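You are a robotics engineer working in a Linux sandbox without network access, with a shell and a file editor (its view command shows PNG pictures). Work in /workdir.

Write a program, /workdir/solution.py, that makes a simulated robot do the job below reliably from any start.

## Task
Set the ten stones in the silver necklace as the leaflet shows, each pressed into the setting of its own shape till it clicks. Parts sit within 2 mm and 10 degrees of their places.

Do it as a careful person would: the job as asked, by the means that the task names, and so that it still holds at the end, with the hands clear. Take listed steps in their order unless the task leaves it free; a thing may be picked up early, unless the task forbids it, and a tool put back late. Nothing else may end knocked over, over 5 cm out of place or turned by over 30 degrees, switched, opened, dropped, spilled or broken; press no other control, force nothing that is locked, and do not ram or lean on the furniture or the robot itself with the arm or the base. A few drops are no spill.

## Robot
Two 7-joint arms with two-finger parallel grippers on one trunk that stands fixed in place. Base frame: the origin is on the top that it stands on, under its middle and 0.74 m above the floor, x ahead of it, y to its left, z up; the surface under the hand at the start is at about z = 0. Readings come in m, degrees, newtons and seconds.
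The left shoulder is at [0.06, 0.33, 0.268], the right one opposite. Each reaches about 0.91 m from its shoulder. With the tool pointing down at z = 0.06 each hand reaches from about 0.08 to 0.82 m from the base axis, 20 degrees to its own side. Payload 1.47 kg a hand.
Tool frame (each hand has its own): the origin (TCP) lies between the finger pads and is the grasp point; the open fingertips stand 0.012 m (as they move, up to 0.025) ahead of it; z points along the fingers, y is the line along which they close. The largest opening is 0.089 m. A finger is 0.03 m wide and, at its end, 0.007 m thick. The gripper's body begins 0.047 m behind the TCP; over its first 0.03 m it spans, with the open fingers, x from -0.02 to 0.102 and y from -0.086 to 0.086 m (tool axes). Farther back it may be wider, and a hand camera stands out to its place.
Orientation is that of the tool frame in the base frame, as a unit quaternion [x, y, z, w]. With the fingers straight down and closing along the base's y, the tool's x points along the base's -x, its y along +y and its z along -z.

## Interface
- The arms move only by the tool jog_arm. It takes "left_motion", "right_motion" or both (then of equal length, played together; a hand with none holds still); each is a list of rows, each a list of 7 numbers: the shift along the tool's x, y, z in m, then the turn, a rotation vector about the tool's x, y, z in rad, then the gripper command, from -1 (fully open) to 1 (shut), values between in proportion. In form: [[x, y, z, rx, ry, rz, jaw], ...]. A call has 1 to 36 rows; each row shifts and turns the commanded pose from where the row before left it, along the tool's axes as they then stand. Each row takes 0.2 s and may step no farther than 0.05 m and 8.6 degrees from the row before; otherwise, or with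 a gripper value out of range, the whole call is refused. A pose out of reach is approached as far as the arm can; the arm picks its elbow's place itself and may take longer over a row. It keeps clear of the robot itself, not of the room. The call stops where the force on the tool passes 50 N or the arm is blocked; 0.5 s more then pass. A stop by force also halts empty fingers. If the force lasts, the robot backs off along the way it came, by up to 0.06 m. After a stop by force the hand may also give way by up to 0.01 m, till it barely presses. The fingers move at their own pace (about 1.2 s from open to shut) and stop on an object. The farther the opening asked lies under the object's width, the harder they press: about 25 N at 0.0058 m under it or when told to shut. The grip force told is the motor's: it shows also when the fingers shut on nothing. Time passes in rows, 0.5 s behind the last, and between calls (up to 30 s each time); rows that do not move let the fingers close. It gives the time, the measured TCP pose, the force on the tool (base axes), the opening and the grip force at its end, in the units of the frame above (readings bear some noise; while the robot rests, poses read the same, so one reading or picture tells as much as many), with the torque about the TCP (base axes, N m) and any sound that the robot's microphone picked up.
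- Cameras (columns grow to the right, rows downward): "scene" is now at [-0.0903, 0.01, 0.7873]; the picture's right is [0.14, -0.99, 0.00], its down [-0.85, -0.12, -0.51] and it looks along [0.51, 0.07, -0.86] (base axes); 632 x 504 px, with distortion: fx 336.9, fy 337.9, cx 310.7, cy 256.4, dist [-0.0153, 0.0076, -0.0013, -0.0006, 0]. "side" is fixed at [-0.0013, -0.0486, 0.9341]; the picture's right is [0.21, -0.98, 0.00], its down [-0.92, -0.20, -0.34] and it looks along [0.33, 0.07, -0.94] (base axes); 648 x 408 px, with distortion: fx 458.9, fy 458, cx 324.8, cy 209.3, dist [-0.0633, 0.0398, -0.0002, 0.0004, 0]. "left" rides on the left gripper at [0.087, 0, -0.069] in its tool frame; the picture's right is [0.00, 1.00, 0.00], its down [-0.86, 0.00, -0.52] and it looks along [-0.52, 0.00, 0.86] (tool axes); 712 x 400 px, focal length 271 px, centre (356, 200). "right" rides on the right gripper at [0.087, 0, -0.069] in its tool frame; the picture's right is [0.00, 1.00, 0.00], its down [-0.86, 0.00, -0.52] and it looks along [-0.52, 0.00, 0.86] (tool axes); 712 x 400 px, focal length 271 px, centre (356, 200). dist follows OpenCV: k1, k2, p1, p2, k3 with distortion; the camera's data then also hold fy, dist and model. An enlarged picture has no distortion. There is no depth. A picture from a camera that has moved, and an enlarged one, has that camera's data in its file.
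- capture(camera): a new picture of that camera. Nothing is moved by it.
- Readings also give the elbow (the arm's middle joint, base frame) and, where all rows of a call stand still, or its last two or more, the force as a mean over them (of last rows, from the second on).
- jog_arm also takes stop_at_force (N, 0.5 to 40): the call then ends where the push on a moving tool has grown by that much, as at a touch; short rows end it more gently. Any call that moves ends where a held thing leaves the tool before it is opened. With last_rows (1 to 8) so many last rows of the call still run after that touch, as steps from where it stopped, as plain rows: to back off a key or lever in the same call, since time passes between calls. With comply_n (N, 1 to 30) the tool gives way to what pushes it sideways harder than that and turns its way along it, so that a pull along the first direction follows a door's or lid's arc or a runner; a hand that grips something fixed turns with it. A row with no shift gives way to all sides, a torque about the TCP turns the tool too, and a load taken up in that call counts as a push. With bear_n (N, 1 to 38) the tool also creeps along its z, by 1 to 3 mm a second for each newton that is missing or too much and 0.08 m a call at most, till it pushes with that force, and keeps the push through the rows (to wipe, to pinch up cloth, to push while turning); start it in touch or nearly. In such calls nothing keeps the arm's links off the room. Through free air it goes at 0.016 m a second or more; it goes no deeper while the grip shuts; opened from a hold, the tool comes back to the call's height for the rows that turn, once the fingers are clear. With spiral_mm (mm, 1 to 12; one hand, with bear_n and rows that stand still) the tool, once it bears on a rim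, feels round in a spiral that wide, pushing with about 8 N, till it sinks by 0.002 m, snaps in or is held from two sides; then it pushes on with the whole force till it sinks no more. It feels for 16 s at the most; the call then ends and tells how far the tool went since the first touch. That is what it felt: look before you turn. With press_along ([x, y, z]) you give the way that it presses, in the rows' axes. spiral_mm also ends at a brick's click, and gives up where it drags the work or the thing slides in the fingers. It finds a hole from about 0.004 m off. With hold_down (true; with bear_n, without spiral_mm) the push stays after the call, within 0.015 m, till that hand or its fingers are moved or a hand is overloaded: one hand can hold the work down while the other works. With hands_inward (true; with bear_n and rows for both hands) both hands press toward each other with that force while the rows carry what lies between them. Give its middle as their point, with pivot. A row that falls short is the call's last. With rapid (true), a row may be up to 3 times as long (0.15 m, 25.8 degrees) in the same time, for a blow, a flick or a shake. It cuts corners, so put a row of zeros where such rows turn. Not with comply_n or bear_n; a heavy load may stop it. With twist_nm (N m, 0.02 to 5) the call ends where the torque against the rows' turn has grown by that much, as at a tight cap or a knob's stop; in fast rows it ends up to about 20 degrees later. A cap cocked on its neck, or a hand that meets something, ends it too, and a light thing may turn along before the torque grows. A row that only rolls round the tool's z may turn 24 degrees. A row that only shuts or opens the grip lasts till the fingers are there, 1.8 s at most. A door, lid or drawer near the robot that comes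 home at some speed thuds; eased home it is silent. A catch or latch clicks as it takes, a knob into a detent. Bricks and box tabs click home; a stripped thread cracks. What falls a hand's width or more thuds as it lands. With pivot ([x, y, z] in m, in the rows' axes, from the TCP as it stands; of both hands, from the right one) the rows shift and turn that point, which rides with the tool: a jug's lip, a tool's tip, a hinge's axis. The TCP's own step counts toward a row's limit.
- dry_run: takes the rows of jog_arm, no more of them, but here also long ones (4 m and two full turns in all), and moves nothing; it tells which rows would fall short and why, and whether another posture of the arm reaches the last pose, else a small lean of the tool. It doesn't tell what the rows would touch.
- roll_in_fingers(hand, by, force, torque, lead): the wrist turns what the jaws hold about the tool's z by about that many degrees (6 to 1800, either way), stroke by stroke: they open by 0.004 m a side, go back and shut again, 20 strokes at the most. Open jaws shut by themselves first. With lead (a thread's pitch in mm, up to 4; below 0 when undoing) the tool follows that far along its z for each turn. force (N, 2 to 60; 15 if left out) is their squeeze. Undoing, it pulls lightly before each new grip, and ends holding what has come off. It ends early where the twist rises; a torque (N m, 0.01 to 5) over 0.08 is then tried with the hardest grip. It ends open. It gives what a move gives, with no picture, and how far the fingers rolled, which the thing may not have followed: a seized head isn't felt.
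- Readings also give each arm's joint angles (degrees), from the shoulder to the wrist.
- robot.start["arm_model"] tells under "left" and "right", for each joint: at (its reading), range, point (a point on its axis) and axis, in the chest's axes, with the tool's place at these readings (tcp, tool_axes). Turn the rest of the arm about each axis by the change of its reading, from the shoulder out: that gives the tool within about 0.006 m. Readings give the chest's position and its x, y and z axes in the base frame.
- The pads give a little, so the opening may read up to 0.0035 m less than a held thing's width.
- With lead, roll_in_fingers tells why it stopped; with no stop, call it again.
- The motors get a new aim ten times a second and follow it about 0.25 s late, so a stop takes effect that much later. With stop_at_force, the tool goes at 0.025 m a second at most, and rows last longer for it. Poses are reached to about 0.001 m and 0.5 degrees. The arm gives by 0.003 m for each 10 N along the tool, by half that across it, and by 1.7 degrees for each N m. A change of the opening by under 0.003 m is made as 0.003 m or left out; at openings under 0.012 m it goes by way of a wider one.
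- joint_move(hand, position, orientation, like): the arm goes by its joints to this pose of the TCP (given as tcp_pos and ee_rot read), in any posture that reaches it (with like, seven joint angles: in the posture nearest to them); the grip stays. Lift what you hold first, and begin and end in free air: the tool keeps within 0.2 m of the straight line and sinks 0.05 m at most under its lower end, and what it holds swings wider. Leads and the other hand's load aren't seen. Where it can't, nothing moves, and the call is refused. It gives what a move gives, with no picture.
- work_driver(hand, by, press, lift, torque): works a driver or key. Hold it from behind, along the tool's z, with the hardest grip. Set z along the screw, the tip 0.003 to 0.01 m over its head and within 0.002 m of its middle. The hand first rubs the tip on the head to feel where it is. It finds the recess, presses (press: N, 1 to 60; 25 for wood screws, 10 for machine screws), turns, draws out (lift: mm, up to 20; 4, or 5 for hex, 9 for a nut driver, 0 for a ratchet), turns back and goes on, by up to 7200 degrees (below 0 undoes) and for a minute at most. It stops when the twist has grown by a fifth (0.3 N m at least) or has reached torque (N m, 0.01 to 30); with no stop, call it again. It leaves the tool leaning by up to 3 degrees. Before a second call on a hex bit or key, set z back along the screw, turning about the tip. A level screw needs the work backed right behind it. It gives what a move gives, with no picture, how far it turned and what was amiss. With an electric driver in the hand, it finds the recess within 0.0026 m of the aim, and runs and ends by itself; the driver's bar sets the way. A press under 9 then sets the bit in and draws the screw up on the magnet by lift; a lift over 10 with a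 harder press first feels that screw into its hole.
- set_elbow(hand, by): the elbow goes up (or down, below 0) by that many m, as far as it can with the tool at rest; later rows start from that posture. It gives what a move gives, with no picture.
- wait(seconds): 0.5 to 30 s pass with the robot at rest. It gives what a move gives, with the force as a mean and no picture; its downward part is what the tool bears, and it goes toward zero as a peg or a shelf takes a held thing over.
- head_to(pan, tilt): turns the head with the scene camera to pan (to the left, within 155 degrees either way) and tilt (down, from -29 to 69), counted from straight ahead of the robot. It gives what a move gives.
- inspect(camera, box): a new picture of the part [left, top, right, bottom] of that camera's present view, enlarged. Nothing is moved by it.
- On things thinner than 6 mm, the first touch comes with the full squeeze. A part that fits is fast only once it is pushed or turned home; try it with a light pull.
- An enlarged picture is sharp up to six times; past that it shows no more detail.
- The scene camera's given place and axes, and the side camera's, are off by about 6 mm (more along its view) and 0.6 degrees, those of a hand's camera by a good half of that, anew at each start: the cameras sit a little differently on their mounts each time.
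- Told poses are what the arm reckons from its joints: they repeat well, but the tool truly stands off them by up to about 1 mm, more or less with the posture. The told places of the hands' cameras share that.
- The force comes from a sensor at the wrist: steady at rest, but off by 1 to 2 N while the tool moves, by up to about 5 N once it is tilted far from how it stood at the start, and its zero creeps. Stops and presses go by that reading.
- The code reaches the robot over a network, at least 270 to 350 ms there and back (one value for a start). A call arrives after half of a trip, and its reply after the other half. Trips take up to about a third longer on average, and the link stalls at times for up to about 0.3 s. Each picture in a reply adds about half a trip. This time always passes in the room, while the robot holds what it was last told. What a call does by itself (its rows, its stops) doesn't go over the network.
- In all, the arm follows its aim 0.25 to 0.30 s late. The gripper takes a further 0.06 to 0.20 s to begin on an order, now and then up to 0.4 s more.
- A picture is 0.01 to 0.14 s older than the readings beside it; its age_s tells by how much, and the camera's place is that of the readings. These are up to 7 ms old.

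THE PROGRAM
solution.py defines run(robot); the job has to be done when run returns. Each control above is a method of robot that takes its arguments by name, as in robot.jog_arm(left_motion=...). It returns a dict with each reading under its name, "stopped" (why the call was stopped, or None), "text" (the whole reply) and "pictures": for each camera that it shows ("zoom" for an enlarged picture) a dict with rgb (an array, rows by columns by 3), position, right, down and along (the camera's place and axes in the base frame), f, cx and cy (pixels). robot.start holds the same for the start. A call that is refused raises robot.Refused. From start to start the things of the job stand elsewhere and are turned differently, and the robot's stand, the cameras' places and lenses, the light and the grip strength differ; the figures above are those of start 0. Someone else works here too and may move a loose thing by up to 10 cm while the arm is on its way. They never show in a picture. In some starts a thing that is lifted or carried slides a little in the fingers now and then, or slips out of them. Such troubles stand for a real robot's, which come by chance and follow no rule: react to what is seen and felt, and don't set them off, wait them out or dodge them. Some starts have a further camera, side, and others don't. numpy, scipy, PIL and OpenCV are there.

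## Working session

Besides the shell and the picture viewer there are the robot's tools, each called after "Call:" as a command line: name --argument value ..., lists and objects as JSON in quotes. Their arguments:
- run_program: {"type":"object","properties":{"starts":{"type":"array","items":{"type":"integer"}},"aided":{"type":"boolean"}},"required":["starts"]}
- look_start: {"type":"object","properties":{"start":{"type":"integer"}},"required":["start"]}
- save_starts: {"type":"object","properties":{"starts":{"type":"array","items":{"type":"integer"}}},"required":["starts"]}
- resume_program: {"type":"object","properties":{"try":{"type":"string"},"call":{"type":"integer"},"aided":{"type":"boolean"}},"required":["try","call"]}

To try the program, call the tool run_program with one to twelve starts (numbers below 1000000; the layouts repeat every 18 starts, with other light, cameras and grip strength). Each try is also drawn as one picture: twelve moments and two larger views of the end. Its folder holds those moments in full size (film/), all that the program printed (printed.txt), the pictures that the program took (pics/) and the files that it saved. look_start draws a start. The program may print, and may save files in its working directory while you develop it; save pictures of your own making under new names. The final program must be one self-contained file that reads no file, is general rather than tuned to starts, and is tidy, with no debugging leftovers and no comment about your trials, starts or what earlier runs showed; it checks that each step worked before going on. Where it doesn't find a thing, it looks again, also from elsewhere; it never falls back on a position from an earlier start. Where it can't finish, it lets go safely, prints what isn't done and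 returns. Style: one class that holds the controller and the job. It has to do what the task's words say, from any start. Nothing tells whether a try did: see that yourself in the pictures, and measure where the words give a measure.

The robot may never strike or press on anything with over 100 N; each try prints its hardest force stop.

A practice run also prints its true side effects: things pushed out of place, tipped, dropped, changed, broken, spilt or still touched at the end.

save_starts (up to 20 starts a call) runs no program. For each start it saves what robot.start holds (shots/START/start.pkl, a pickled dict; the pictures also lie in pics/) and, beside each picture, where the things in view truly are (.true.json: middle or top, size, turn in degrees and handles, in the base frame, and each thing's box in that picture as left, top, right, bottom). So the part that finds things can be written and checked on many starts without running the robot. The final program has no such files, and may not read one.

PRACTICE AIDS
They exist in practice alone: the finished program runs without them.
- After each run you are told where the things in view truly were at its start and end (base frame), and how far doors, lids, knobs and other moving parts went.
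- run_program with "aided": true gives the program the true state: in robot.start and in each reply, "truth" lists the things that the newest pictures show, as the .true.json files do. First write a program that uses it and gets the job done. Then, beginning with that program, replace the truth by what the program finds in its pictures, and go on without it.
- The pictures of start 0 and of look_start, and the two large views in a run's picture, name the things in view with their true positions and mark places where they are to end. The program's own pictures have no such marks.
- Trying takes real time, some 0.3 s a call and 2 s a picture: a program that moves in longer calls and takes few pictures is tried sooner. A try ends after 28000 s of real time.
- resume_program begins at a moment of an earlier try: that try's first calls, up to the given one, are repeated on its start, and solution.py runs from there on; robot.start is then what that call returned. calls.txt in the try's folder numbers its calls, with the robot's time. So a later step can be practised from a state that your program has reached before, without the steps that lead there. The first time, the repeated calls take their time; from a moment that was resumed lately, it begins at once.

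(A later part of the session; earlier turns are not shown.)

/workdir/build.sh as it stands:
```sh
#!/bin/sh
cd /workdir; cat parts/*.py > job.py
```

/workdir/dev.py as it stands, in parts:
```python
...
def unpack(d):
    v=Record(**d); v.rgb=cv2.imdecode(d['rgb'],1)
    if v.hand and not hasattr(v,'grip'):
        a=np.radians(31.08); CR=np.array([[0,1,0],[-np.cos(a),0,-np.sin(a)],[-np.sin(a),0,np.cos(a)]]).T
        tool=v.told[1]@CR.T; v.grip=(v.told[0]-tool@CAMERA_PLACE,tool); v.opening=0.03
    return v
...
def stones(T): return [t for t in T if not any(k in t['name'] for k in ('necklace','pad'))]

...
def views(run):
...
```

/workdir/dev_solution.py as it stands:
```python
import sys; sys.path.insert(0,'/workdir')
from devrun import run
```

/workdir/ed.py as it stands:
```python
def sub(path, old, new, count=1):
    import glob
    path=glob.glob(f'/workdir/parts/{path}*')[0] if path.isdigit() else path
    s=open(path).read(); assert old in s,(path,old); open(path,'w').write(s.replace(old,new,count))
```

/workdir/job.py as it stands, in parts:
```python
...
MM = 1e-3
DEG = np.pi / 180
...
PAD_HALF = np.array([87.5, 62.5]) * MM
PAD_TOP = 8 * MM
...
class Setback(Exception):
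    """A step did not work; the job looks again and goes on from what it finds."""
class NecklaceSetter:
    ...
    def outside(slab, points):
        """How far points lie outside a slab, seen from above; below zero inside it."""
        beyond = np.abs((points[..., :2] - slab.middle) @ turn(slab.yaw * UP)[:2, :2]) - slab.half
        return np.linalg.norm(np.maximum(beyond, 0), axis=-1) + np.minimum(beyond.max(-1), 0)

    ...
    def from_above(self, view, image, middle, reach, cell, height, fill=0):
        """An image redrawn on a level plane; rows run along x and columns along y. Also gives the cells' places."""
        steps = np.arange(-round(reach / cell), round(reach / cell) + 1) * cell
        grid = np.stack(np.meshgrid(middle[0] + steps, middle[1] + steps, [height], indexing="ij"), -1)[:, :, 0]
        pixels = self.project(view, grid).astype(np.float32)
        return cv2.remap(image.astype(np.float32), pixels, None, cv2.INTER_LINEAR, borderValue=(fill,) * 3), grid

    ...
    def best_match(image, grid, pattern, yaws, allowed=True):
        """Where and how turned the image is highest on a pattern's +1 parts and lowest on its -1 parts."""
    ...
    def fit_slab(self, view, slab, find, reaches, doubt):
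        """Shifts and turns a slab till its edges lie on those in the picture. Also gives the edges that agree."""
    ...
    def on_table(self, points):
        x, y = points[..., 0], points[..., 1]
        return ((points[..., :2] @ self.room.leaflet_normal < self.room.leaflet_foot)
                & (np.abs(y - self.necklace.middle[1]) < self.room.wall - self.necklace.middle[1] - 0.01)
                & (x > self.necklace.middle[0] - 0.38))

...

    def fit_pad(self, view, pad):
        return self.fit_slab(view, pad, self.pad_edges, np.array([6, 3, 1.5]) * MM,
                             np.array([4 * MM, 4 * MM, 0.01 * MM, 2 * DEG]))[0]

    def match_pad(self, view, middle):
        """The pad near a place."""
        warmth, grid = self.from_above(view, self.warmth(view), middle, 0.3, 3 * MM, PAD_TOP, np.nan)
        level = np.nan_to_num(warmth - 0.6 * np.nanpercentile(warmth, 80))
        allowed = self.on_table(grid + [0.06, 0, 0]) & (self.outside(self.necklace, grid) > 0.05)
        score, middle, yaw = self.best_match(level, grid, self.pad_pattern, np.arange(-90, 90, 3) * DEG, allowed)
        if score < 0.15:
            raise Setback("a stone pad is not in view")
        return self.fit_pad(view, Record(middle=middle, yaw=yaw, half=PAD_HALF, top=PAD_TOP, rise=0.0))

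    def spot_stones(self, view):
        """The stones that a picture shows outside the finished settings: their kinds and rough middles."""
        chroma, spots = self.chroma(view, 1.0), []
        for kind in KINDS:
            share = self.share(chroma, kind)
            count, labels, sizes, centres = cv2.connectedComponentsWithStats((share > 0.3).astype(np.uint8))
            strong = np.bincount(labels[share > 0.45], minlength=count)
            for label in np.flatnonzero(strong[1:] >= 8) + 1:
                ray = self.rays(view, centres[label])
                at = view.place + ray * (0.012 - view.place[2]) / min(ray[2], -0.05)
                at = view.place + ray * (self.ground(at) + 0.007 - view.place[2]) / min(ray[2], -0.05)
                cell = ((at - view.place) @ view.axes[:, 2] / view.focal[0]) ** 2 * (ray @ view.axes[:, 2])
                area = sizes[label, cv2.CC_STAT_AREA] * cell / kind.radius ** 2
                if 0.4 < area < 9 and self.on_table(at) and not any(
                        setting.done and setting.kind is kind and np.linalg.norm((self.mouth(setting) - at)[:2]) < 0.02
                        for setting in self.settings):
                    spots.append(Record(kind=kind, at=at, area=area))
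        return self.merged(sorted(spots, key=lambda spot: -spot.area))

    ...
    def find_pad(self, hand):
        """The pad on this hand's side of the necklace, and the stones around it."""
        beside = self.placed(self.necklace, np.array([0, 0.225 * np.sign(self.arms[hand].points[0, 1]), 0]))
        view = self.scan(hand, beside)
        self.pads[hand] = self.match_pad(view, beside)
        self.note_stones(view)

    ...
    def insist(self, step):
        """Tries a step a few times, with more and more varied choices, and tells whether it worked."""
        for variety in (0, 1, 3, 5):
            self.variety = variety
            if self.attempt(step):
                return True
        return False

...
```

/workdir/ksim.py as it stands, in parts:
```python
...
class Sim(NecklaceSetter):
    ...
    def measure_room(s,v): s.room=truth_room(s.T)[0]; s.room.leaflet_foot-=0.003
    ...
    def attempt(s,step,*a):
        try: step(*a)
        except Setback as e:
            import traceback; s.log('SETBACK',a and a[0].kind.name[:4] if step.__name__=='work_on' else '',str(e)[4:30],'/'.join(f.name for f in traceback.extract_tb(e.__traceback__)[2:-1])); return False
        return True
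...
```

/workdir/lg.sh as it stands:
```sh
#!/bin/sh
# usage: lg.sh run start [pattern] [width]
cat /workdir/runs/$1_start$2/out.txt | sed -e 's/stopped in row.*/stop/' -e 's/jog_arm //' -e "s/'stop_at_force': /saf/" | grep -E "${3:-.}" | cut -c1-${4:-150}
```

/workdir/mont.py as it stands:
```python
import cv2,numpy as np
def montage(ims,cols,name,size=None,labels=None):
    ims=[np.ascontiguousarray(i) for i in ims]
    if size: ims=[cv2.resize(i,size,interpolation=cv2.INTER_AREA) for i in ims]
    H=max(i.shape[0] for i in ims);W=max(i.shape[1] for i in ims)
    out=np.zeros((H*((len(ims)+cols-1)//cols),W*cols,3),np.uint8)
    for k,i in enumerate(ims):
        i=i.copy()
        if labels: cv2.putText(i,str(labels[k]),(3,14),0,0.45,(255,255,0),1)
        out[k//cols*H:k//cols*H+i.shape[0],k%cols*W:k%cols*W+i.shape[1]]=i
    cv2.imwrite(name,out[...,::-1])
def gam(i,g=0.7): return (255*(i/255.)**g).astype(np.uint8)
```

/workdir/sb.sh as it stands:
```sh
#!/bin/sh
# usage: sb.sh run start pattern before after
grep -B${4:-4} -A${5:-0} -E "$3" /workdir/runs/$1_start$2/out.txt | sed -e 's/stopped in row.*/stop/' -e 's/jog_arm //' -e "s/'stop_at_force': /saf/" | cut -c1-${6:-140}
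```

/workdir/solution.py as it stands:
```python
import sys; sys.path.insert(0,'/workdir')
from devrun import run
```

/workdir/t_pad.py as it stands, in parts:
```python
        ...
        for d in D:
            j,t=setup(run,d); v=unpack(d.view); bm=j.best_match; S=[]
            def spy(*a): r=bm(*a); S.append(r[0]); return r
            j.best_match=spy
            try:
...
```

View /workdir/v/show.png

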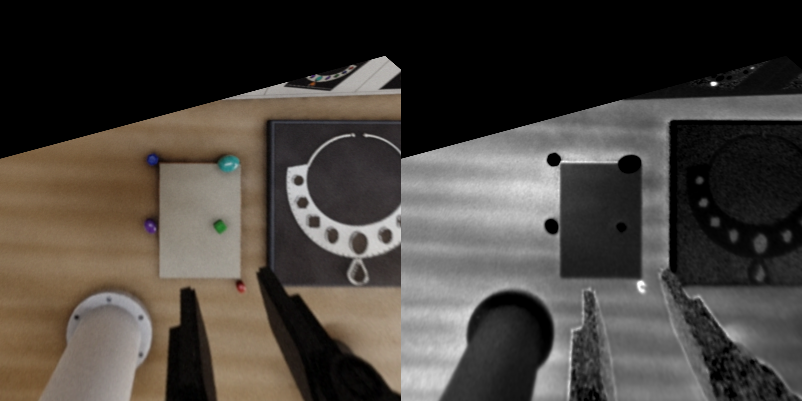

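```bash
cd /workdir && export OMP_NUM_THREADS=1 OPENBLAS_NUM_THREADS=1 && cat > e_pad.py <<'E'
from ed import sub
s=open('/workdir/parts/45_survey.py').read()
a=s.index('    def fit_pad('); b=s.index('    def spot_stones(')
s=s[:a]+'''    def match_pad(self, view, middle):
        """The pad near a place: of the few patches most like one, that whose outline shows best."""
        warmth, grid = self.from_above(view, self.warmth(view), middle, 0.3, 3 * MM, PAD_TOP, np.nan)
        level = np.nan_to_num(warmth - 0.6 * np.nanpercentile(warmth, 80))
        allowed = self.on_table(grid + [0.06, 0, 0]) & (self.outside(self.necklace, grid) > 0.05)
        for arm in self.arms.values():
            allowed &= np.linalg.norm((grid - arm.points[0])[..., :2], axis=-1) > 0.11
        fits = []
        for _ in range(3):
            _, middle, yaw = self.best_match(level, grid, self.pad_pattern, np.arange(-90, 90, 3) * DEG, allowed)
            allowed &= np.linalg.norm(grid[..., :2] - middle, axis=-1) > 0.06
            fits.append(self.fit_slab(view, Record(middle=middle, yaw=yaw, half=PAD_HALF, top=PAD_TOP, rise=0.0),
                                      self.pad_edges, np.array([6, 3, 1.5]) * MM,
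                                      np.array([4 * MM, 4 * MM, 0.01 * MM, 2 * DEG])))
        pad, edges = max(fits, key=lambda fit: len(fit[1][0]))
        if len(edges[0]) < 85:
            raise Setback("a stone pad is not in view")
        return pad

'''+s[b:]
open('/workdir/parts/45_survey.py','w').write(s)
E
python e_pad.py && ./build.sh && grep -n fit_pad job.py; python - <<'E'
s=open('/workdir/t_pad.py').read()
s=s.replace("bm=j.best_match; S=[]","bm=j.fit_slab; S=[]").replace("S.append(r[0])","S.append(len(r[1][0]))").replace("j.best_match=spy","j.fit_slab=spy").replace("s%.2f","%s").replace("S[0]","S")
open('/workdir/t_pad.py','w').write(s)
E
time python t_pad.py | grep grey; ls runs/032_start2010/pics | head -30 | tr '\n' ' '
```

```text
020_start37 grey  [155, 63, 61] d2 a0 e155 | cream [143, 52, 24] d0 a1 e144
020_start39 grey  [142, 52, 62] d2 a1 e142 | cream [154, 63, 24] d1 a0 e154
020_start40 grey  [156, 59, 52] d1 a-0 e156 | cream [147, 62, 53] d3 a0 e147
020_start41 grey  [155, 56, 43] d1 a0 e155 | cream [140, 60, 55] d1 a0 e140
020_start48 grey  [160, 60, 60] d3 a-0 e160 | cream [150, 63, 63] d0 a0 e150
020_start52 grey  [160, 61, 62] d2 a0 e160 | cream [128, 54, 61] d1 a0 e127
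023_start42 grey  [156, 59, 63] d1 a-0 e156 | cream [140, 64, 65] d1 a0 e140
023_start43 grey  [156, 56, 59] d1 a0 e156 | cream [146, 62, 52] d0 a-0 e147
023_start45 grey  [158, 62, 58] d0 a0 e158 | cream [115, 60, 18] d0 a0 e115
023_start46 grey  [157, 57, 58] d2 a0 e157 | cream [136, 57, 43] d1 a0 e137
023_start47 grey  [155, 55, 52] d1 a0 e155 | cream [149, 62, 62] d2 a-0 e149
023_start49 grey  [156, 58, 56] d2 a0 e156 | cream [147, 52, 50] d1 a0 e147
026_start36 grey  [160, 65, 60] d1 a-0 e160 | cream [147, 51, 56] d1 a-0 e146
026_start38 grey  [160, 64, 54] d2 a-0 e160 | cream [153, 57, 61] d1 a0 e152
026_start43 grey  [156, 56, 56] d1 a0 e156 | cream [147, 62, 52] d1 a-0 e147
026_start44 grey  [146, 52, 56] d1 a-1 e146 | cream [134, 54, 63] d2 a-0 e134
026_start50 grey  [160, 65, 62] d1 a0 e160 | cream [144, 57, 61] d1 a-0 e144
026_start51 grey  [160, 61, 30] d2 a0 e160 | cream [151, 58, 58] d2 a-0 e151
026_start53 grey  [156, 68, 58] d2 a-1 e156 | cream [146, 78, 52] d1 a0 e146
033_start2010 grey  [160, 62, 60] d1 a-0 e160 | cream [134, 56, 49] d1 a-0 e134
000_left.json 000_left.png 000_right.json 000_right.png 000_scene.json 000_scene.png 000_side.json 000_side.png 001_scene.json 001_scene.png 010_scene.json 010_scene.png 021_zoom.json 021_zoom.png 024_zoom.json 024_zoom.png 026_zoom.json 026_zoom.png 029_zoom.json 029_zoom.png 033_zoom.json 033_zoom.png 049_zoom.json 049_zoom.png 051_zoom.json 051_zoom.png 054_zoom.json 054_zoom.png 056_zoom.json 056_zoom.png 
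real	0m37.231s
user	0m34.870s
sys	0m1.115s
```

```bash
cd /workdir && export OMP_NUM_THREADS=1 OPENBLAS_NUM_THREADS=1 && cat > e_ins.py <<'E'
from ed import sub
sub('60','''    def insist(self, step):
        """Tries a step a few times, with more and more varied choices, and tells whether it worked."""
        for variety in (0, 1, 3, 5):
            self.variety = variety
            if self.attempt(step):
                return True
        return False
''','''    def insist(self, step, *arguments):
        """Tries a step a few times, with more and more varied choices, and tells whether it worked."""
        usual = self.variety
        for more in (0, 1, 3, 5):
            self.variety = usual + more
            worked = self.attempt(step, *arguments)
            if worked:
                break
        self.variety = usual
        return worked
''')
sub('60','''            self.measure_room(overview)
            self.find_pad(hand)
''','''            self.measure_room(overview)
            self.insist(self.find_pad, hand)
''')
sub('60','''            if setting.done:
                return
''','''            if setting.done:
                break
        self.variety = 0
''')
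E
python e_ins.py && ./build.sh && python ksim.py 0 5 && cmp solution.py dev_solution.py
```

```text
(5, 0) 388 calls 41s All ten stones are set. | relay amet t0 r c3 p0>0 play0.7; relay lapi t0 r c5 p-20>-20 play0.0; relay carn t89 l c22 p-30>-30 play0.0; relay carn t90 r c10 p-10>60 play0.0
```

Call:
run_program --starts '[2012,2013,2014,2015,2016,2017,2021,2024,2028,2032,2033,2042]' --aided true

```text
start 2012: the program ran to its end; ended at 800 s after 492 calls; force stops 0; side effects: none; picture: runs/034_start2012/film.png
truly, at the start (base frame, m): large oval turquoise middle [0.195, 0.165, 0.015], turned -90.0 degrees; amber drop middle [0.25, -0.28, 0.014], turned -42.0 degrees; oval amethyst middle [0.294, -0.263, 0.014], turned 108.0 degrees; oval amethyst middle [0.382, 0.264, 0.01], turned 175.0 degrees; square jade middle [0.251, 0.189, 0.014], turned 33.0 degrees; square jade middle [0.336, -0.285, 0.014], turned -90.0 degrees; six-sided lapis middle [0.224, -0.225, 0.014], turned -70.0 degrees; six-sided lapis middle [0.371, 0.221, 0.014], turned -94.0 degrees; round carnelian middle [0.334, 0.272, 0.006], turned 93.0 degrees; round carnelian middle [0.234, -0.331, 0.007], turned -3.0 degrees; necklace leaflet middle [0.563, -0.062, 0.133], turned -87.0 degrees; cream stone pad middle [0.282, 0.207, 0.004], turned -96.0 degrees; grey stone pad middle [0.28, -0.255, 0.004], turned -90.0 degrees; silver necklace middle [0.31, -0.03, 0.013], turned -90.0 degrees
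truly, at the end (base frame, m): large oval turquoise middle [0.256, -0.03, 0.028], turned -90.0 degrees; amber drop middle [0.214, -0.03, 0.028], turned -90.0 degrees; oval amethyst middle [0.267, 0.008, 0.028], turned -90.0 degrees; oval amethyst middle [0.267, -0.068, 0.028], turned 91.0 degrees; square jade middle [0.287, 0.035, 0.027], turned 0.0 degrees; square jade middle [0.287, -0.095, 0.027], turned -90.0 degrees; six-sided lapis middle [0.314, -0.111, 0.028], turned 150.0 degrees; six-sided lapis middle [0.314, 0.051, 0.028], turned -30.0 degrees; round carnelian middle [0.345, 0.057, 0.028], turned 125.0 degrees; round carnelian middle [0.345, -0.117, 0.028], turned 172.0 degrees
All ten stones are set.

start 2013: the program ran to its end; ended at 897 s after 557 calls; force stops 0; side effects: none; picture: runs/034_start2013/film.png
truly, at the start (base frame, m): large oval turquoise middle [0.354, 0.16, 0.015], turned 17.0 degrees; amber drop middle [0.278, -0.25, 0.014], turned 143.0 degrees; oval amethyst middle [0.325, -0.211, 0.014], turned -138.0 degrees; oval amethyst middle [0.207, 0.214, 0.014], turned -21.0 degrees; square jade middle [0.305, 0.164, 0.014], turned -17.0 degrees; square jade middle [0.335, -0.268, 0.014], turned -86.0 degrees; six-sided lapis middle [0.228, -0.233, 0.014], turned -102.0 degrees; six-sided lapis middle [0.243, 0.268, 0.006], turned -5.0 degrees; round carnelian middle [0.394, 0.23, 0.006], turned 12.0 degrees; round carnelian middle [0.373, -0.189, 0.006], turned -118.0 degrees; silver necklace middle [0.31, -0.03, 0.013], turned -90.0 degrees; necklace leaflet middle [0.555, 0.101, 0.133], turned -88.0 degrees; grey stone pad middle [0.277, -0.242, 0.004], turned -86.0 degrees; cream stone pad middle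 [0.287, 0.197, 0.004], turned -89.0 degrees
truly, at the end (base frame, m): large oval turquoise middle [0.256, -0.03, 0.028], turned -90.0 degrees; amber drop middle [0.214, -0.03, 0.028], turned -90.0 degrees; oval amethyst middle [0.267, -0.068, 0.028], turned -90.0 degrees; oval amethyst middle [0.267, 0.008, 0.028], turned -90.0 degrees; square jade middle [0.287, 0.035, 0.027], turned 0.0 degrees; square jade middle [0.287, -0.095, 0.027], turned 180.0 degrees; six-sided lapis middle [0.314, -0.111, 0.028], turned -150.0 degrees; six-sided lapis middle [0.314, 0.051, 0.028], turned 30.0 degrees; round carnelian middle [0.345, 0.057, 0.028], turned 118.0 degrees; round carnelian middle [0.345, -0.117, 0.028], turned -82.0 degrees
Setback: the jade has turned in the fingers
Setback: the carnelian does not enter its setting
All ten stones are set.

start 2014: the program ran to its end; ended at 1457 s after 858 calls; force stops 0; side effects: none; picture: runs/034_start2014/film.png
truly, at the start (base frame, m): large oval turquoise middle [0.224, 0.285, 0.015], turned 163.0 degrees; amber drop middle [0.253, -0.131, 0.009], turned 50.0 degrees; oval amethyst middle [0.231, -0.253, 0.014], turned -83.0 degrees; oval amethyst middle [0.13, 0.178, 0.01], turned 136.0 degrees; square jade middle [0.272, 0.246, 0.014], turned -141.0 degrees; square jade middle [0.286, -0.235, 0.014], turned -90.0 degrees; six-sided lapis middle [0.204, -0.162, 0.014], turned 174.0 degrees; six-sided lapis middle [0.124, 0.223, 0.008], turned 80.0 degrees; round carnelian middle [0.332, 0.238, 0.006], turned 67.0 degrees; round carnelian middle [0.285, -0.197, 0.014], turned -129.0 degrees; necklace leaflet middle [0.51, -0.04, 0.133], turned -87.0 degrees; cream stone pad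 middle [0.224, 0.238, 0.004], turned -88.0 degrees; silver necklace middle [0.26, 0.02, 0.013], turned -90.0 degrees; grey stone pad middle [0.23, -0.205, 0.004], turned -90.0 degrees
truly, at the end (base frame, m): large oval turquoise middle [0.206, 0.02, 0.028], turned 89.0 degrees; amber drop middle [0.164, 0.02, 0.028], turned -90.0 degrees; oval amethyst middle [0.217, -0.018, 0.028], turned -90.0 degrees; oval amethyst middle [0.217, 0.058, 0.028], turned 89.0 degrees; square jade middle [0.237, 0.085, 0.027], turned -90.0 degrees; square jade middle [0.237, -0.045, 0.027], turned -90.0 degrees; six-sided lapis middle [0.264, 0.101, 0.028], turned 30.0 degrees; six-sided lapis middle [0.264, -0.061, 0.028], turned 150.0 degrees; round carnelian middle [0.295, 0.107, 0.028], turned 9.0 degrees; round carnelian middle [0.295, -0.067, 0.028], turned 141.0 degrees
Setback: the right arm finds no free way
Setback: the lapis is not where it was
Setback: the lapis is not where it was
Setback: no lapis is found
Setback: the lapis is not where it was
Setback: no lapis is found
Setback: the lapis is not where it was
Setback: the lapis is not where it was
Setback: no lapis is found
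Setback: the lapis is not where it was
Setback: no lapis is found
All ten stones are set.

start 2015: the program ran to its end; ended at 857 s after 524 calls; force stops 0; side effects: none; picture: runs/034_start2015/film.png
truly, at the start (base frame, m): large oval turquoise middle [0.365, 0.338, 0.015], turned 125.0 degrees; amber drop middle [0.329, -0.075, 0.014], turned -104.0 degrees; oval amethyst middle [0.23, -0.079, 0.014], turned 146.0 degrees; oval amethyst middle [0.247, 0.407, 0.014], turned 141.0 degrees; square jade middle [0.302, 0.319, 0.014], turned 129.0 degrees; square jade middle [0.341, -0.133, 0.014], turned -88.0 degrees; six-sided lapis middle [0.215, -0.032, 0.008], turned -178.0 degrees; six-sided lapis middle [0.382, 0.271, 0.006], turned 166.0 degrees; round carnelian middle [0.382, 0.419, 0.006], turned -172.0 degrees; round carnelian middle [0.267, -0.162, 0.014], turned 115.0 degrees; necklace leaflet middle [0.567, 0.176, 0.133], turned -88.0 degrees; silver necklace middle [0.31, 0.12, 0.013], turned -90.0 degrees; grey stone pad middle [0.284, -0.105, 0.004], turned -88.0 degrees; cream stone pad middle [0.28, 0.345, 0.004], turned -90.0 degrees
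truly, at the end (base frame, m): large oval turquoise middle [0.256, 0.12, 0.028], turned 91.0 degrees; amber drop middle [0.214, 0.12, 0.028], turned -90.0 degrees; oval amethyst middle [0.267, 0.158, 0.028], turned 89.0 degrees; oval amethyst middle [0.267, 0.082, 0.028], turned 89.0 degrees; square jade middle [0.287, 0.185, 0.027], turned 90.0 degrees; square jade middle [0.287, 0.056, 0.027], turned 180.0 degrees; six-sided lapis middle [0.314, 0.039, 0.028], turned 30.0 degrees; six-sided lapis middle [0.314, 0.201, 0.028], turned 150.0 degrees; round carnelian middle [0.345, 0.207, 0.028], turned 151.0 degrees; round carnelian middle [0.345, 0.033, 0.028], turned 135.0 degrees
Setback: the lapis does not enter its setting
Setback: the carnelian is not where it was
Setback: the left arm was stopped: stopped (left hand): the held thing left the tool
All ten stones are set.

start 2016: the program ran to its end; ended at 1608 s after 880 calls; force stops 0; side effects: none; picture: runs/034_start2016/film.png
truly, at the start (base frame, m): large oval turquoise middle [0.246, 0.187, 0.015], turned -120.0 degrees; amber drop middle [0.381, -0.13, 0.006], turned 93.0 degrees; oval amethyst middle [0.341, -0.226, 0.014], turned -103.0 degrees; oval amethyst middle [0.233, 0.319, 0.006], turned 96.0 degrees; square jade middle [0.321, 0.169, 0.006], turned -42.0 degrees; square jade middle [0.386, -0.235, 0.014], turned -90.0 degrees; six-sided lapis middle [0.301, -0.235, 0.014], turned 82.0 degrees; six-sided lapis middle [0.323, 0.304, 0.014], turned 78.0 degrees; round carnelian middle [0.428, 0.266, 0.006], turned -73.0 degrees; round carnelian middle [0.431, -0.164, 0.007], turned -79.0 degrees; cream stone pad middle [0.33, 0.245, 0.004], turned -90.0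 degrees; grey stone pad middle [0.33, -0.205, 0.004], turned -90.0 degrees; necklace leaflet middle [0.619, -0.001, 0.133], turned -91.0 degrees; silver necklace middle [0.36, 0.02, 0.013], turned -90.0 degrees
truly, at the end (base frame, m): large oval turquoise middle [0.306, 0.02, 0.028], turned 90.0 degrees; amber drop middle [0.391, 0.025, 0.027], turned -106.0 degrees; oval amethyst middle [0.317, -0.018, 0.028], turned -89.0 degrees; oval amethyst middle [0.317, 0.058, 0.028], turned 88.0 degrees; square jade middle [0.337, 0.085, 0.027], turned -90.0 degrees; square jade middle [0.337, -0.044, 0.027], turned 0.0 degrees; six-sided lapis middle [0.364, -0.061, 0.028], turned 30.0 degrees; six-sided lapis middle [0.364, 0.101, 0.028], turned 150.0 degrees; round carnelian middle [0.395, 0.107, 0.028], turned -164.0 degrees; round carnelian middle [0.395, -0.067, 0.028], turned -96.0 degrees
Setback: the turquoise does not enter its setting
Setback: the left arm was stopped: stopped (left hand): the held thing left the tool
Not set: amber

start 2017: the program ran to its end; ended at 971 s after 575 calls; force stops 0; side effects: none; picture: runs/034_start2017/film.png
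truly, at the start (base frame, m): large oval turquoise middle [0.293, 0.268, 0.007], turned -102.0 degrees; amber drop middle [0.303, -0.243, 0.014], turned -16.0 degrees; oval amethyst middle [0.263, -0.31, 0.014], turned -95.0 degrees; oval amethyst middle [0.237, 0.249, 0.014], turned 89.0 degrees; square jade middle [0.306, 0.124, 0.01], turned 43.0 degrees; square jade middle [0.336, -0.285, 0.014], turned -90.0 degrees; six-sided lapis middle [0.281, -0.18, 0.006], turned -147.0 degrees; six-sided lapis middle [0.197, 0.15, 0.014], turned 43.0 degrees; round carnelian middle [0.357, 0.104, 0.006], turned -61.0 degrees; round carnelian middle [0.336, -0.225, 0.014], turned -80.0 degrees; necklace leaflet middle [0.569, -0.027, 0.133], turned -88.0 degrees; grey stone pad middle [0.28, -0.255, 0.004], turned -90.0 degrees; silver necklace middle [0.31, -0.03, 0.013], turned -90.0 degrees; cream stone pad middle [0.273, 0.192, 0.004], turned -88.0 degrees
truly, at the end (base frame, m): large oval turquoise middle [0.256, -0.03, 0.028], turned -90.0 degrees; amber drop middle [0.214, -0.03, 0.028], turned -90.0 degrees; oval amethyst middle [0.267, -0.068, 0.028], turned -90.0 degrees; oval amethyst middle [0.267, 0.008, 0.028], turned 92.0 degrees; square jade middle [0.287, 0.035, 0.027], turned 90.0 degrees; square jade middle [0.287, -0.095, 0.027], turned -180.0 degrees; six-sided lapis middle [0.314, -0.111, 0.028], turned 150.0 degrees; six-sided lapis middle [0.314, 0.051, 0.028], turned 30.0 degrees; round carnelian middle [0.345, 0.057, 0.028], turned 116.0 degrees; round carnelian middle [0.345, -0.117, 0.028], turned -178.0 degrees
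Setback: the carnelian cannot be gripped
Setback: the carnelian cannot be gripped
Setback: the carnelian cannot be gripped
Setback: the carnelian cannot be gripped
All ten stones are set.

start 2021: the program ran to its end; ended at 1938 s after 1127 calls; force stops 0; side effects: none; picture: runs/034_start2021/film.png
truly, at the start (base frame, m): large oval turquoise middle [0.286, 0.215, 0.015], turned -90.0 degrees; amber drop middle [0.24, -0.239, 0.014], turned -119.0 degrees; oval amethyst middle [0.204, -0.141, 0.014], turned 67.0 degrees; oval amethyst middle [0.131, 0.171, 0.006], turned -178.0 degrees; square jade middle [0.232, 0.22, 0.014], turned 162.0 degrees; square jade middle [0.291, -0.243, 0.014], turned -97.0 degrees; six-sided lapis middle [0.206, -0.186, 0.014], turned 114.0 degrees; six-sided lapis middle [0.177, 0.283, 0.014], turned 119.0 degrees; round carnelian middle [0.33, 0.207, 0.006], turned 41.0 degrees; round carnelian middle [0.178, -0.276, 0.007], turned -9.0 degrees; necklace leaflet middle [0.533, 0.039, 0.133], turned -90.0 degrees; grey stone pad middle [0.239, -0.206, 0.004], turned -97.0 degrees; silver necklace middle [0.26, 0.02, 0.013], turned -90.0 degrees; cream stone pad middle [0.23, 0.245, 0.004], turned -90.0 degrees
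truly, at the end (base frame, m): large oval turquoise middle [0.206, 0.02, 0.028], turned -91.0 degrees; amber drop middle [0.164, 0.02, 0.028], turned -90.0 degrees; oval amethyst middle [0.217, -0.018, 0.028], turned 89.0 degrees; oval amethyst middle [0.217, 0.058, 0.028], turned -88.0 degrees; square jade middle [0.237, 0.085, 0.027], turned -180.0 degrees; square jade middle [0.237, -0.045, 0.027], turned 180.0 degrees; six-sided lapis middle [0.264, 0.101, 0.028], turned 30.0 degrees; six-sided lapis middle [0.177, 0.283, 0.014], turned 119.0 degrees; round carnelian middle [0.295, 0.107, 0.028], turned 130.0 degrees; round carnelian middle [0.295, -0.067, 0.028], turned -146.0 degrees
Setback: the fingers did not close on the amethyst
Setback: the amethyst is not where it was
Setback: the lapis is not where it was
Setback: no lapis is found
Setback: the lapis is not where it was
Setback: no lapis is found
Setback: the lapis is not where it was
Setback: the lapis is not where it was
Setback: no lapis is found
Setback: the lapis is not where it was
Setback: no lapis is found
Setback: the lapis is not where it was
Setback: no lapis is found
Setback: the lapis is not where it was
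Setback: no lapis is found
Setback: the lapis is not where it was
Setback: no lapis is found
Setback: the lapis is not where it was
Setback: no lapis is found
Setback: the lapis is not where it was
Setback: no lapis is found
Setback: the lapis is not where it was
Setback: no lapis is found
Not set: lapis

start 2024: the program ran to its end; ended at 1199 s after 732 calls; force stops 0; side effects: none; picture: runs/034_start2024/film.png
truly, at the start (base frame, m): large oval turquoise middle [0.201, 0.183, 0.015], turned -63.0 degrees; amber drop middle [0.213, -0.253, 0.014], turned -47.0 degrees; oval amethyst middle [0.175, -0.278, 0.014], turned -35.0 degrees; oval amethyst middle [0.132, 0.135, 0.01], turned -71.0 degrees; square jade middle [0.226, 0.135, 0.014], turned -36.0 degrees; square jade middle [0.296, -0.329, 0.014], turned -79.0 degrees; six-sided lapis middle [0.269, -0.216, 0.006], turned 67.0 degrees; six-sided lapis middle [0.308, 0.217, 0.006], turned -98.0 degrees; round carnelian middle [0.262, 0.211, 0.007], turned -179.0 degrees; round carnelian middle [0.325, -0.316, 0.014], turned -162.0 degrees; necklace leaflet middle [0.51, -0.111, 0.133], turned -91.0 degrees; silver necklace middle [0.26, -0.08, 0.013], turned -90.0 degrees; cream stone pad middle [0.227, 0.136, 0.004], turned -88.0 degrees; grey stone pad middle [0.235, -0.31, 0.004], turned -79.0 degrees
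truly, at the end (base frame, m): large oval turquoise middle [0.206, -0.08, 0.028], turned -92.0 degrees; amber drop middle [0.164, -0.08, 0.028], turned -90.0 degrees; oval amethyst middle [0.217, -0.118, 0.028], turned -88.0 degrees; oval amethyst middle [0.217, -0.042, 0.028], turned 91.0 degrees; square jade middle [0.237, -0.015, 0.027], turned -180.0 degrees; square jade middle [0.237, -0.145, 0.027], turned 0.0 degrees; six-sided lapis middle [0.264, 0.001, 0.028], turned 30.0 degrees; six-sided lapis middle [0.264, -0.161, 0.028], turned -150.0 degrees; round carnelian middle [0.295, 0.007, 0.028], turned 82.0 degrees; round carnelian middle [0.295, -0.167, 0.028], turned 18.0 degrees
Setback: the jade does not enter its setting
Setback: the lapis does not enter its setting
Setback: the left arm was stopped: stopped (left hand): the held thing left the tool
All ten stones are set.

start 2028: the program ran to its end; ended at 843 s after 499 calls; force stops 0; side effects: none; picture: runs/034_start2028/film.png
truly, at the start (base frame, m): large oval turquoise middle [0.317, 0.154, 0.015], turned 21.0 degrees; amber drop middle [0.281, -0.181, 0.01], turned 6.0 degrees; oval amethyst middle [0.227, -0.264, 0.014], turned -141.0 degrees; oval amethyst middle [0.221, 0.27, 0.006], turned 126.0 degrees; square jade middle [0.224, 0.166, 0.014], turned 38.0 degrees; square jade middle [0.286, -0.285, 0.014], turned -90.0 degrees; six-sided lapis middle [0.179, -0.276, 0.014], turned 7.0 degrees; six-sided lapis middle [0.322, 0.267, 0.006], turned 166.0 degrees; round carnelian middle [0.13, 0.133, 0.006], turned -147.0 degrees; round carnelian middle [0.216, -0.33, 0.006], turned 11.0 degrees; necklace leaflet middle [0.514, 0.038, 0.133], turned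 -88.0 degrees; grey stone pad middle [0.23, -0.255, 0.004], turned -90.0 degrees; silver necklace middle [0.26, -0.03, 0.013], turned -90.0 degrees; cream stone pad middle [0.23, 0.195, 0.004], turned -90.0 degrees
truly, at the end (base frame, m): large oval turquoise middle [0.206, -0.03, 0.028], turned -89.0 degrees; amber drop middle [0.164, -0.03, 0.028], turned -90.0 degrees; oval amethyst middle [0.217, -0.068, 0.028], turned -89.0 degrees; oval amethyst middle [0.217, 0.008, 0.028], turned -90.0 degrees; square jade middle [0.237, 0.035, 0.027], turned 90.0 degrees; square jade middle [0.237, -0.095, 0.027], turned -90.0 degrees; six-sided lapis middle [0.264, -0.111, 0.028], turned -90.0 degrees; six-sided lapis middle [0.264, 0.051, 0.028], turned -150.0 degrees; round carnelian middle [0.295, 0.057, 0.028], turned -64.0 degrees; round carnelian middle [0.295, -0.117, 0.028], turned 15.0 degrees
All ten stones are set.

start 2032: the program ran to its end; ended at 2044 s after 1196 calls; force stops 0; side effects: none; picture: runs/034_start2032/film.png
truly, at the start (base frame, m): large oval turquoise middle [0.223, 0.285, 0.015], turned 163.0 degrees; amber drop middle [0.253, -0.131, 0.009], turned 50.0 degrees; oval amethyst middle [0.231, -0.253, 0.014], turned -83.0 degrees; oval amethyst middle [0.13, 0.178, 0.01], turned 136.0 degrees; square jade middle [0.272, 0.246, 0.014], turned -141.0 degrees; square jade middle [0.286, -0.235, 0.014], turned -90.0 degrees; six-sided lapis middle [0.204, -0.162, 0.014], turned 174.0 degrees; six-sided lapis middle [0.124, 0.223, 0.008], turned 80.0 degrees; round carnelian middle [0.332, 0.238, 0.006], turned 67.0 degrees; round carnelian middle [0.285, -0.197, 0.014], turned -129.0 degrees; necklace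 leaflet middle [0.51, -0.04, 0.133], turned -87.0 degrees; silver necklace middle [0.26, 0.02, 0.013], turned -90.0 degrees; grey stone pad middle [0.23, -0.205, 0.004], turned -90.0 degrees; cream stone pad middle [0.223, 0.238, 0.004], turned -88.0 degrees
truly, at the end (base frame, m): large oval turquoise middle [0.206, 0.02, 0.028], turned 90.0 degrees; amber drop middle [0.164, 0.02, 0.028], turned -90.0 degrees; oval amethyst middle [0.217, -0.018, 0.028], turned -90.0 degrees; oval amethyst middle [0.217, 0.058, 0.028], turned 89.0 degrees; square jade middle [0.237, 0.085, 0.027], turned -90.0 degrees; square jade middle [0.237, -0.045, 0.027], turned -90.0 degrees; six-sided lapis middle [0.264, 0.101, 0.028], turned 30.0 degrees; six-sided lapis middle [0.124, 0.223, 0.008], turned 80.0 degrees; round carnelian middle [0.295, 0.107, 0.028], turned 14.0 degrees; round carnelian middle [0.295, -0.067, 0.028], turned 142.0 degrees
Setback: the right arm was stopped: stopped (right hand): the held thing left the tool
Setback: the turquoise does not enter its setting
Setback: the lapis is not where it was
Setback: the lapis is not where it was
Setback: the lapis is not where it was
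Setback: no lapis is found
Setback: the lapis is not where it was
Setback: the lapis is not where it was
Setback: the lapis is not where it was
Setback: the lapis is not where it was
Setback: no lapis is found
Setback: the lapis is not where it was
Setback: the lapis is not where it was
Setback: the lapis is not where it was
Setback: no lapis is found
Setback: the lapis is not where it was
Setback: the lapis is not where it was
Setback: the lapis is not where it was
Setback: no lapis is found
Setback: the lapis is not where it was
Setback: the lapis is not where it was
Setback: the lapis is not where it was
Setback: no lapis is found
Not set: lapis

start 2033: the program ran to its end; ended at 842 s after 499 calls; force stops 0; side effects: none; picture: runs/034_start2033/film.png
truly, at the start (base frame, m): large oval turquoise middle [0.365, 0.338, 0.015], turned 125.0 degrees; amber drop middle [0.329, -0.075, 0.014], turned -104.0 degrees; oval amethyst middle [0.23, -0.079, 0.014], turned 146.0 degrees; oval amethyst middle [0.247, 0.407, 0.014], turned 141.0 degrees; square jade middle [0.302, 0.319, 0.014], turned 129.0 degrees; square jade middle [0.341, -0.133, 0.014], turned -88.0 degrees; six-sided lapis middle [0.215, -0.032, 0.008], turned -178.0 degrees; six-sided lapis middle [0.382, 0.271, 0.006], turned 166.0 degrees; round carnelian middle [0.382, 0.419, 0.006], turned -172.0 degrees; round carnelian middle [0.267, -0.162, 0.014], turned 115.0 degrees; necklace leaflet middle [0.567, 0.176, 0.133], turned -88.0 degrees; silver necklace middle [0.31, 0.12, 0.013], turned -90.0 degrees; grey stone pad middle [0.284, -0.105, 0.004], turned -88.0 degrees; cream stone pad middle [0.28, 0.345, 0.004], turned -90.0 degrees
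truly, at the end (base frame, m): large oval turquoise middle [0.256, 0.12, 0.028], turned 90.0 degrees; amber drop middle [0.214, 0.12, 0.028], turned -90.0 degrees; oval amethyst middle [0.267, 0.158, 0.028], turned 89.0 degrees; oval amethyst middle [0.267, 0.082, 0.028], turned 91.0 degrees; square jade middle [0.287, 0.185, 0.027], turned -180.0 degrees; square jade middle [0.287, 0.055, 0.027], turned 180.0 degrees; six-sided lapis middle [0.314, 0.039, 0.028], turned 30.0 degrees; six-sided lapis middle [0.314, 0.201, 0.028], turned 90.0 degrees; round carnelian middle [0.345, 0.207, 0.028], turned -139.0 degrees; round carnelian middle [0.345, 0.033, 0.028], turned 143.0 degrees
Setback: the amber has turned in the fingers
Setback: the jade is not where it was
All ten stones are set.

start 2042: the program ran to its end; ended at 1460 s after 880 calls; force stops 0; side effects: none; picture: runs/034_start2042/film.png
truly, at the start (base frame, m): large oval turquoise middle [0.201, 0.183, 0.015], turned -63.0 degrees; amber drop middle [0.213, -0.253, 0.014], turned -47.0 degrees; oval amethyst middle [0.175, -0.278, 0.014], turned -35.0 degrees; oval amethyst middle [0.132, 0.135, 0.01], turned -71.0 degrees; square jade middle [0.226, 0.135, 0.014], turned -36.0 degrees; square jade middle [0.296, -0.329, 0.014], turned -79.0 degrees; six-sided lapis middle [0.269, -0.216, 0.006], turned 67.0 degrees; six-sided lapis middle [0.308, 0.217, 0.006], turned -98.0 degrees; round carnelian middle [0.262, 0.211, 0.007], turned -179.0 degrees; round carnelian middle [0.325, -0.316, 0.014], turned -162.0 degrees; necklace leaflet middle [0.51, -0.111, 0.133], turned -91.0 degrees; grey stone pad middle [0.235, -0.31, 0.004], turned -79.0 degrees; cream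 stone pad middle [0.227, 0.136, 0.004], turned -88.0 degrees; silver necklace middle [0.26, -0.08, 0.013], turned -90.0 degrees
truly, at the end (base frame, m): large oval turquoise middle [0.206, -0.08, 0.028], turned -91.0 degrees; amber drop middle [0.164, -0.08, 0.028], turned -90.0 degrees; oval amethyst middle [0.217, -0.118, 0.028], turned 91.0 degrees; oval amethyst middle [0.217, -0.042, 0.028], turned 90.0 degrees; square jade middle [0.237, -0.015, 0.027], turned -90.0 degrees; square jade middle [0.237, -0.145, 0.027], turned -180.0 degrees; six-sided lapis middle [0.264, 0.001, 0.028], turned 30.0 degrees; six-sided lapis middle [0.264, -0.161, 0.028], turned -90.0 degrees; round carnelian middle [0.295, -0.167, 0.028], turned 68.0 degrees; round carnelian middle [0.295, 0.007, 0.028], turned 174.0 degrees
Setback: the turquoise is not where it was
Setback: the amethyst is not where it was
Setback: the amethyst is not where it was
Setback: no amethyst is found
Setback: the amethyst is not where it was
Setback: the amethyst is not where it was
Setback: no amethyst is found
Setback: the jade slipped out of the fingers
Setback: the left arm was stopped: stopped (left hand): the held thing left the tool
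Setback: the carnelian is not where it was
Setback: no carnelian is found
All ten stones are set.
```

```bash
cd /workdir && cp job_v3.py solution.py; ./lg.sh 034 2016 "pose|pick|let go|slide" 140 | sed -n '8,24p'; echo; ./lg.sh 034 2021 "lapis|scan" 130 | sed -n '3,30p'; cat t_show.py
```

```text
103 184s   let go [306.9  21.1  22.8] tilt 0 yaw 0.1 off [ 0.5 -0.9 -2. ] w 22.8
125 217s pose left amber [ 385.8 -129.7    0.1] tilt 1 yaw -178 sup 0.86 patch 2.9 lead 11.6 TRUE d[-0. -0. -1.] tilt 0 yaw 183.0
125 217s pick left cost 5.9 pitch 0 w 26.7 play 0.8 x 8.0 depth 5.3 RELEASE 0
136 245s   let go [394.9  23.2  20.1] tilt 0 yaw -164.6 off [ 57.8 -63.8  -4.7] w 26.7
147 261s pose left amber [395.5  22.8  20.2] tilt 1 yaw -166 sup 0.88 patch 10.4 lead 8.4 TRUE d[-0.  0. -1.] tilt 0 yaw 195.0
147 261s pick left cost 2.4 pitch 0 w 18.0 play 0.0 x 0.0 depth 3.3 
156 278s     joint_move {} z 81.6 [-0.5, -0.6, -0.8] stopped (left hand): the held thing left the tool; the commanded pose is now the measur
165 294s pose left amber [314.2   0.   33.3] tilt 171 yaw -143 sup 0.93 patch 3.9 lead 5.0 TRUE d[-0. -0.  1.] tilt 174 yaw 38.0
165 294s pick right cost 26.4 pitch 60 w 26.6 play 2.1 x -10.4 depth 0.9 RELEASE -30
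184 340s   let go [389.3  14.5  33.7] tilt 99 yaw 30.1 off [51.7 57.1  8.9] w 26.7
194 354s pose right amber [400.3  20.7  28.9] tilt 89 yaw 32 sup 0.77 patch 3.4 lead 28.8 TRUE d[-0. -2. -0.] tilt 90 yaw 122.0
194 354s pick right cost 16.0 pitch 0 w 13.2 play -0.0 x 0.0 depth 6.0 RELEASE 0
205 382s   let go [390.   14.6  28.2] tilt 89 yaw 30.7 off [52.5 57.2  3.4] w 12.5
216 397s pose right amber [389.1  15.8  28.9] tilt 90 yaw 31 sup 0.83 patch 3.2 lead 40.3 TRUE d[-0. -2. -0.] tilt 90 yaw 120.0
216 397s pick right cost 16.3 pitch -10 w 13.1 play -0.0 x -0.7 depth 3.8 RELEASE 0
226 420s   let go [386.2  15.9  29.2] tilt 89 yaw 0.3 off [68.8 32.   4.4] w 12.7
236 437s pose right amber [385.4  17.6  28.8] tilt 88 yaw 0 sup 0.80 patch 5.6 lead 29.1 TRUE d[-0. -2. -0.] tilt 90 yaw 90.0

313 537s == work lapis [ 4.2 81.4  0. ]
322 549s SETBACK the lapis is not where it was work_on/examine/close_up
322 549s == work lapis [ 4.2 81.4  0. ]
328 559s scan left [240.3 220.5   0. ] 4
331 563s scan left [240.3  20.5   0. ] 4
334 568s scan left [ 80.3 220.5   0. ] 4
337 572s scan left [80.3 20.5  0. ] 4
340 576s scan left [240.3 400.5   0. ] 4
342 579s scan left [ 80.3 400.5   0. ] 4
349 591s scan right [ 240.3 -179.5    0. ] 4
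351 594s scan right [  80.3 -179.5    0. ] 4
354 598s scan right [ 240.3 -359.5    0. ] 4
367 617s pose left lapis [ 206.4 -184.7    8. ] tilt 0 yaw -35 sup 0.89 patch 1.3 lead 9.6 TRUE d[-0. -0.  0.] tilt 0 yaw 204.0
392 657s == work lapis [  4.2 -81.4   0. ]
399 668s scan right [239.8  20.6   0. ] 3
405 678s scan left [239.8 220.6   0. ] 3
407 682s scan left [79.8 20.6  0. ] 3
410 686s scan left [ 79.8 220.6   0. ] 3
417 697s scan right [ 239.8 -179.4    0. ] 3
424 709s scan left [239.8 400.6   0. ] 3
431 720s scan right [  79.8 -179.4    0. ] 3
438 732s scan left [ 79.8 400.6   0. ] 3
445 744s scan right [ 239.8 -359.4    0. ] 3
445 744s SETBACK no lapis is found work_on
445 744s == work lapis [  4.2 -81.4   0. ]
447 746s scan right [ 239.8 -359.4    0. ] 3
449 750s scan right [ 239.8 -179.4    0. ] 3
451 752s scan right [  79.8 -179.4    0. ] 3
from dev import *
from mont import *
import sys
out=[];lab=[]
for a in sys.argv[1:]:
    run,ns=a.split(':'); ns=[int(n) for n in ns.split(',')]
    for d in views(run):
        if d.n in ns: out.append(gam(unpack(d.view).rgb)); lab.append(f'{run} {d.n} {d.tag[:30]}')
montage(out,2,'v/show.png',labels=lab)
```

```bash
cd /workdir && for s in 2032 2014 2042; do ./lg.sh 034 $s "SETBACK" 110 | head -4; done; python t_show.py 034_start2021:321,322
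```

```text
71 130s SETBACK the right arm was stopped: stopped (right hand): the held thing left t work_on/insert/travel/f
116 211s SETBACK the turquoise does not enter its setting work_on/insert
397 676s SETBACK the lapis is not where it was work_on/examine/close_up
528 879s SETBACK the lapis is not where it was work_on/examine/close_up
181 336s SETBACK the right arm finds no free way work_on/pick/pick/travel
358 628s SETBACK the lapis is not where it was work_on/examine/close_up
386 672s SETBACK the lapis is not where it was work_on/examine/close_up
508 865s SETBACK no lapis is found work_on
63 117s SETBACK the turquoise is not where it was work_on/pick/pick/refit/refit/close_up
207 354s SETBACK the amethyst is not where it was work_on/examine/close_up
211 361s SETBACK the amethyst is not where it was work_on/examine/close_up
253 431s SETBACK no amethyst is found work_on
```

View /workdir/v/show.png

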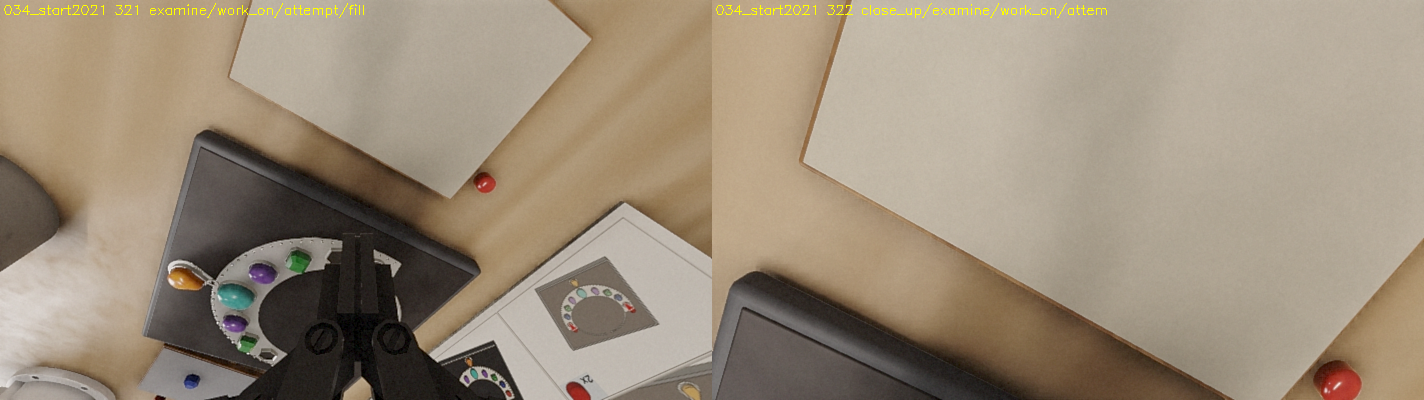

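```bash
cd /workdir && export OMP_NUM_THREADS=1 && python - <<'E'
from dev import *
import re
for run in sorted(glob.glob('runs/034_*')):
    L=open(run+'/out.txt').read().splitlines(); bad=[int(l.split()[0]) for l in L if 'not where it was work_on/examine' in l]
    if not bad: continue
    o=[]
    for d in views(run[5:]):
        if d.n in bad and 'close_up' in d.tag:
            v=unpack(d.view); p,R=v.grip; off=((d.middle-p)@R)[:2]; T=stones(d.truth)
            o.append('%d(%.2f,%.2f)'%(d.n,*off))
    print(run[9:],' '.join(o)[:200])
E
./sb.sh 034 2017 "cannot be gripped" 2 0 150 | head -8; ./sb.sh 034 2017 "pick.*RELEASE" 1 0 150 | tail -8;  ./sb.sh 034 2042 "carnelian is not where" 7 0 150
```

```text
start2014 358(0.13,0.00) 386(0.13,0.00) 517(0.13,0.00) 565(0.13,0.00) 587(0.13,-0.00) 642(0.13,0.00)
start2015 425(0.08,-0.00)
start2021 148(0.08,0.00) 322(0.13,-0.00) 470(0.13,0.00) 527(0.13,0.00) 550(0.13,-0.00) 608(0.13,-0.00) 665(0.13,-0.00) 710(0.13,0.00) 775(0.13,-0.00) 826(0.13,-0.00) 887(0.13,0.00) 941(0.13,0.00)
start2032 397(0.13,-0.00) 528(0.08,-0.00) 531(0.13,0.00) 574(0.08,-0.00) 595(0.13,0.00) 646(0.08,0.00) 649(0.13,-0.00) 724(0.13,0.00) 775(0.08,-0.00) 778(0.13,0.00) 842(0.13,0.00) 879(0.13,0.00) 929(0.08,0.00) 
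start2042 207(0.13,-0.00) 211(0.08,0.00) 265(0.13,0.00) 288(0.13,-0.00) 669(0.10,-0.01)
389 642s == work carnelian [35.3 87.2  0. ]
403 663s pose right carnelian [357.2 102.4  11.4] tilt 146 yaw -92 sup 0.80 patch 23.4 lead 9.0 TRUE d[ 0. -2. -0.] tilt 142 yaw 29.0
403 663s SETBACK the carnelian cannot be gripped work_on/plan_grasp
--
412 679s pose right carnelian [357.4 103.2   3. ] tilt 26 yaw -77 sup 0.69 patch 18.8 lead 2.3 TRUE d[ 0. -2. -2.] tilt 142 yaw 29.0
414 684s pose right carnelian [356.5 107.2   2.4] tilt 22 yaw -70 sup 0.66 patch 15.6 lead 1.8 TRUE d[-0. -1. -2.] tilt 142 yaw 29.0
414 684s SETBACK the carnelian cannot be gripped work_on/plan_grasp
--
230 384s pose right jade [305.8 129.    5.8] tilt 38 yaw -33 sup 0.87 patch 8.0 lead 15.0 TRUE d[ 0. -2. -0.] tilt 38 yaw 133.0
230 384s pick right cost 5.1 pitch 20 w 19.4 play 0.2 x 2.9 depth 2.1 RELEASE -10
--
460 773s pose right carnelian [357.6 102.3  11.7] tilt 149 yaw -117 sup 0.76 patch 13.3 lead 6.7 TRUE d[-0. -1. -1.] tilt 142 yaw 29.0
460 773s pick right cost 23.3 pitch 0 w 14.0 play -0.0 x -10.0 depth 5.4 RELEASE 60
--
485 822s pose right carnelian [341.9 -22.2  26.9] tilt 90 yaw -133 sup 0.85 patch 4.8 lead 9.0 TRUE d[-0. -1.  0.] tilt 90 yaw -60.0
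485 822s pick right cost 10.3 pitch 0 w 14.0 play 0.0 x -8.0 depth 5.7 RELEASE 60
649 1097s   necklace [259.8 -80.5] rise -1.5 yaw -0.23 79
650 1097s   slide [ 0.1 -0.   0. ]
654 1104s   let go [ 263.9 -162.2   21. ] tilt 0 yaw 60.0 off [ 0.3 -0.3 -2.3] w 15.5
657 1107s   refit [ 0.2 -0.5 -0. ] spin 0.2 sup 0.90 patch 8.6 TRUE d[1. 1. 2.] tilt 0 yaw 0.0
660 1110s     {saf3} z 58.5 [0.3, -0.6, 1.4] stop
661 1112s     {'bear_n': 27} z 57.2 [-2.8, -4.0, 28.0] heard: snap
662 1116s == work carnelian [35.3 87.2  0. ]
669 1124s SETBACK the carnelian is not where it was work_on/examine/close_up
```

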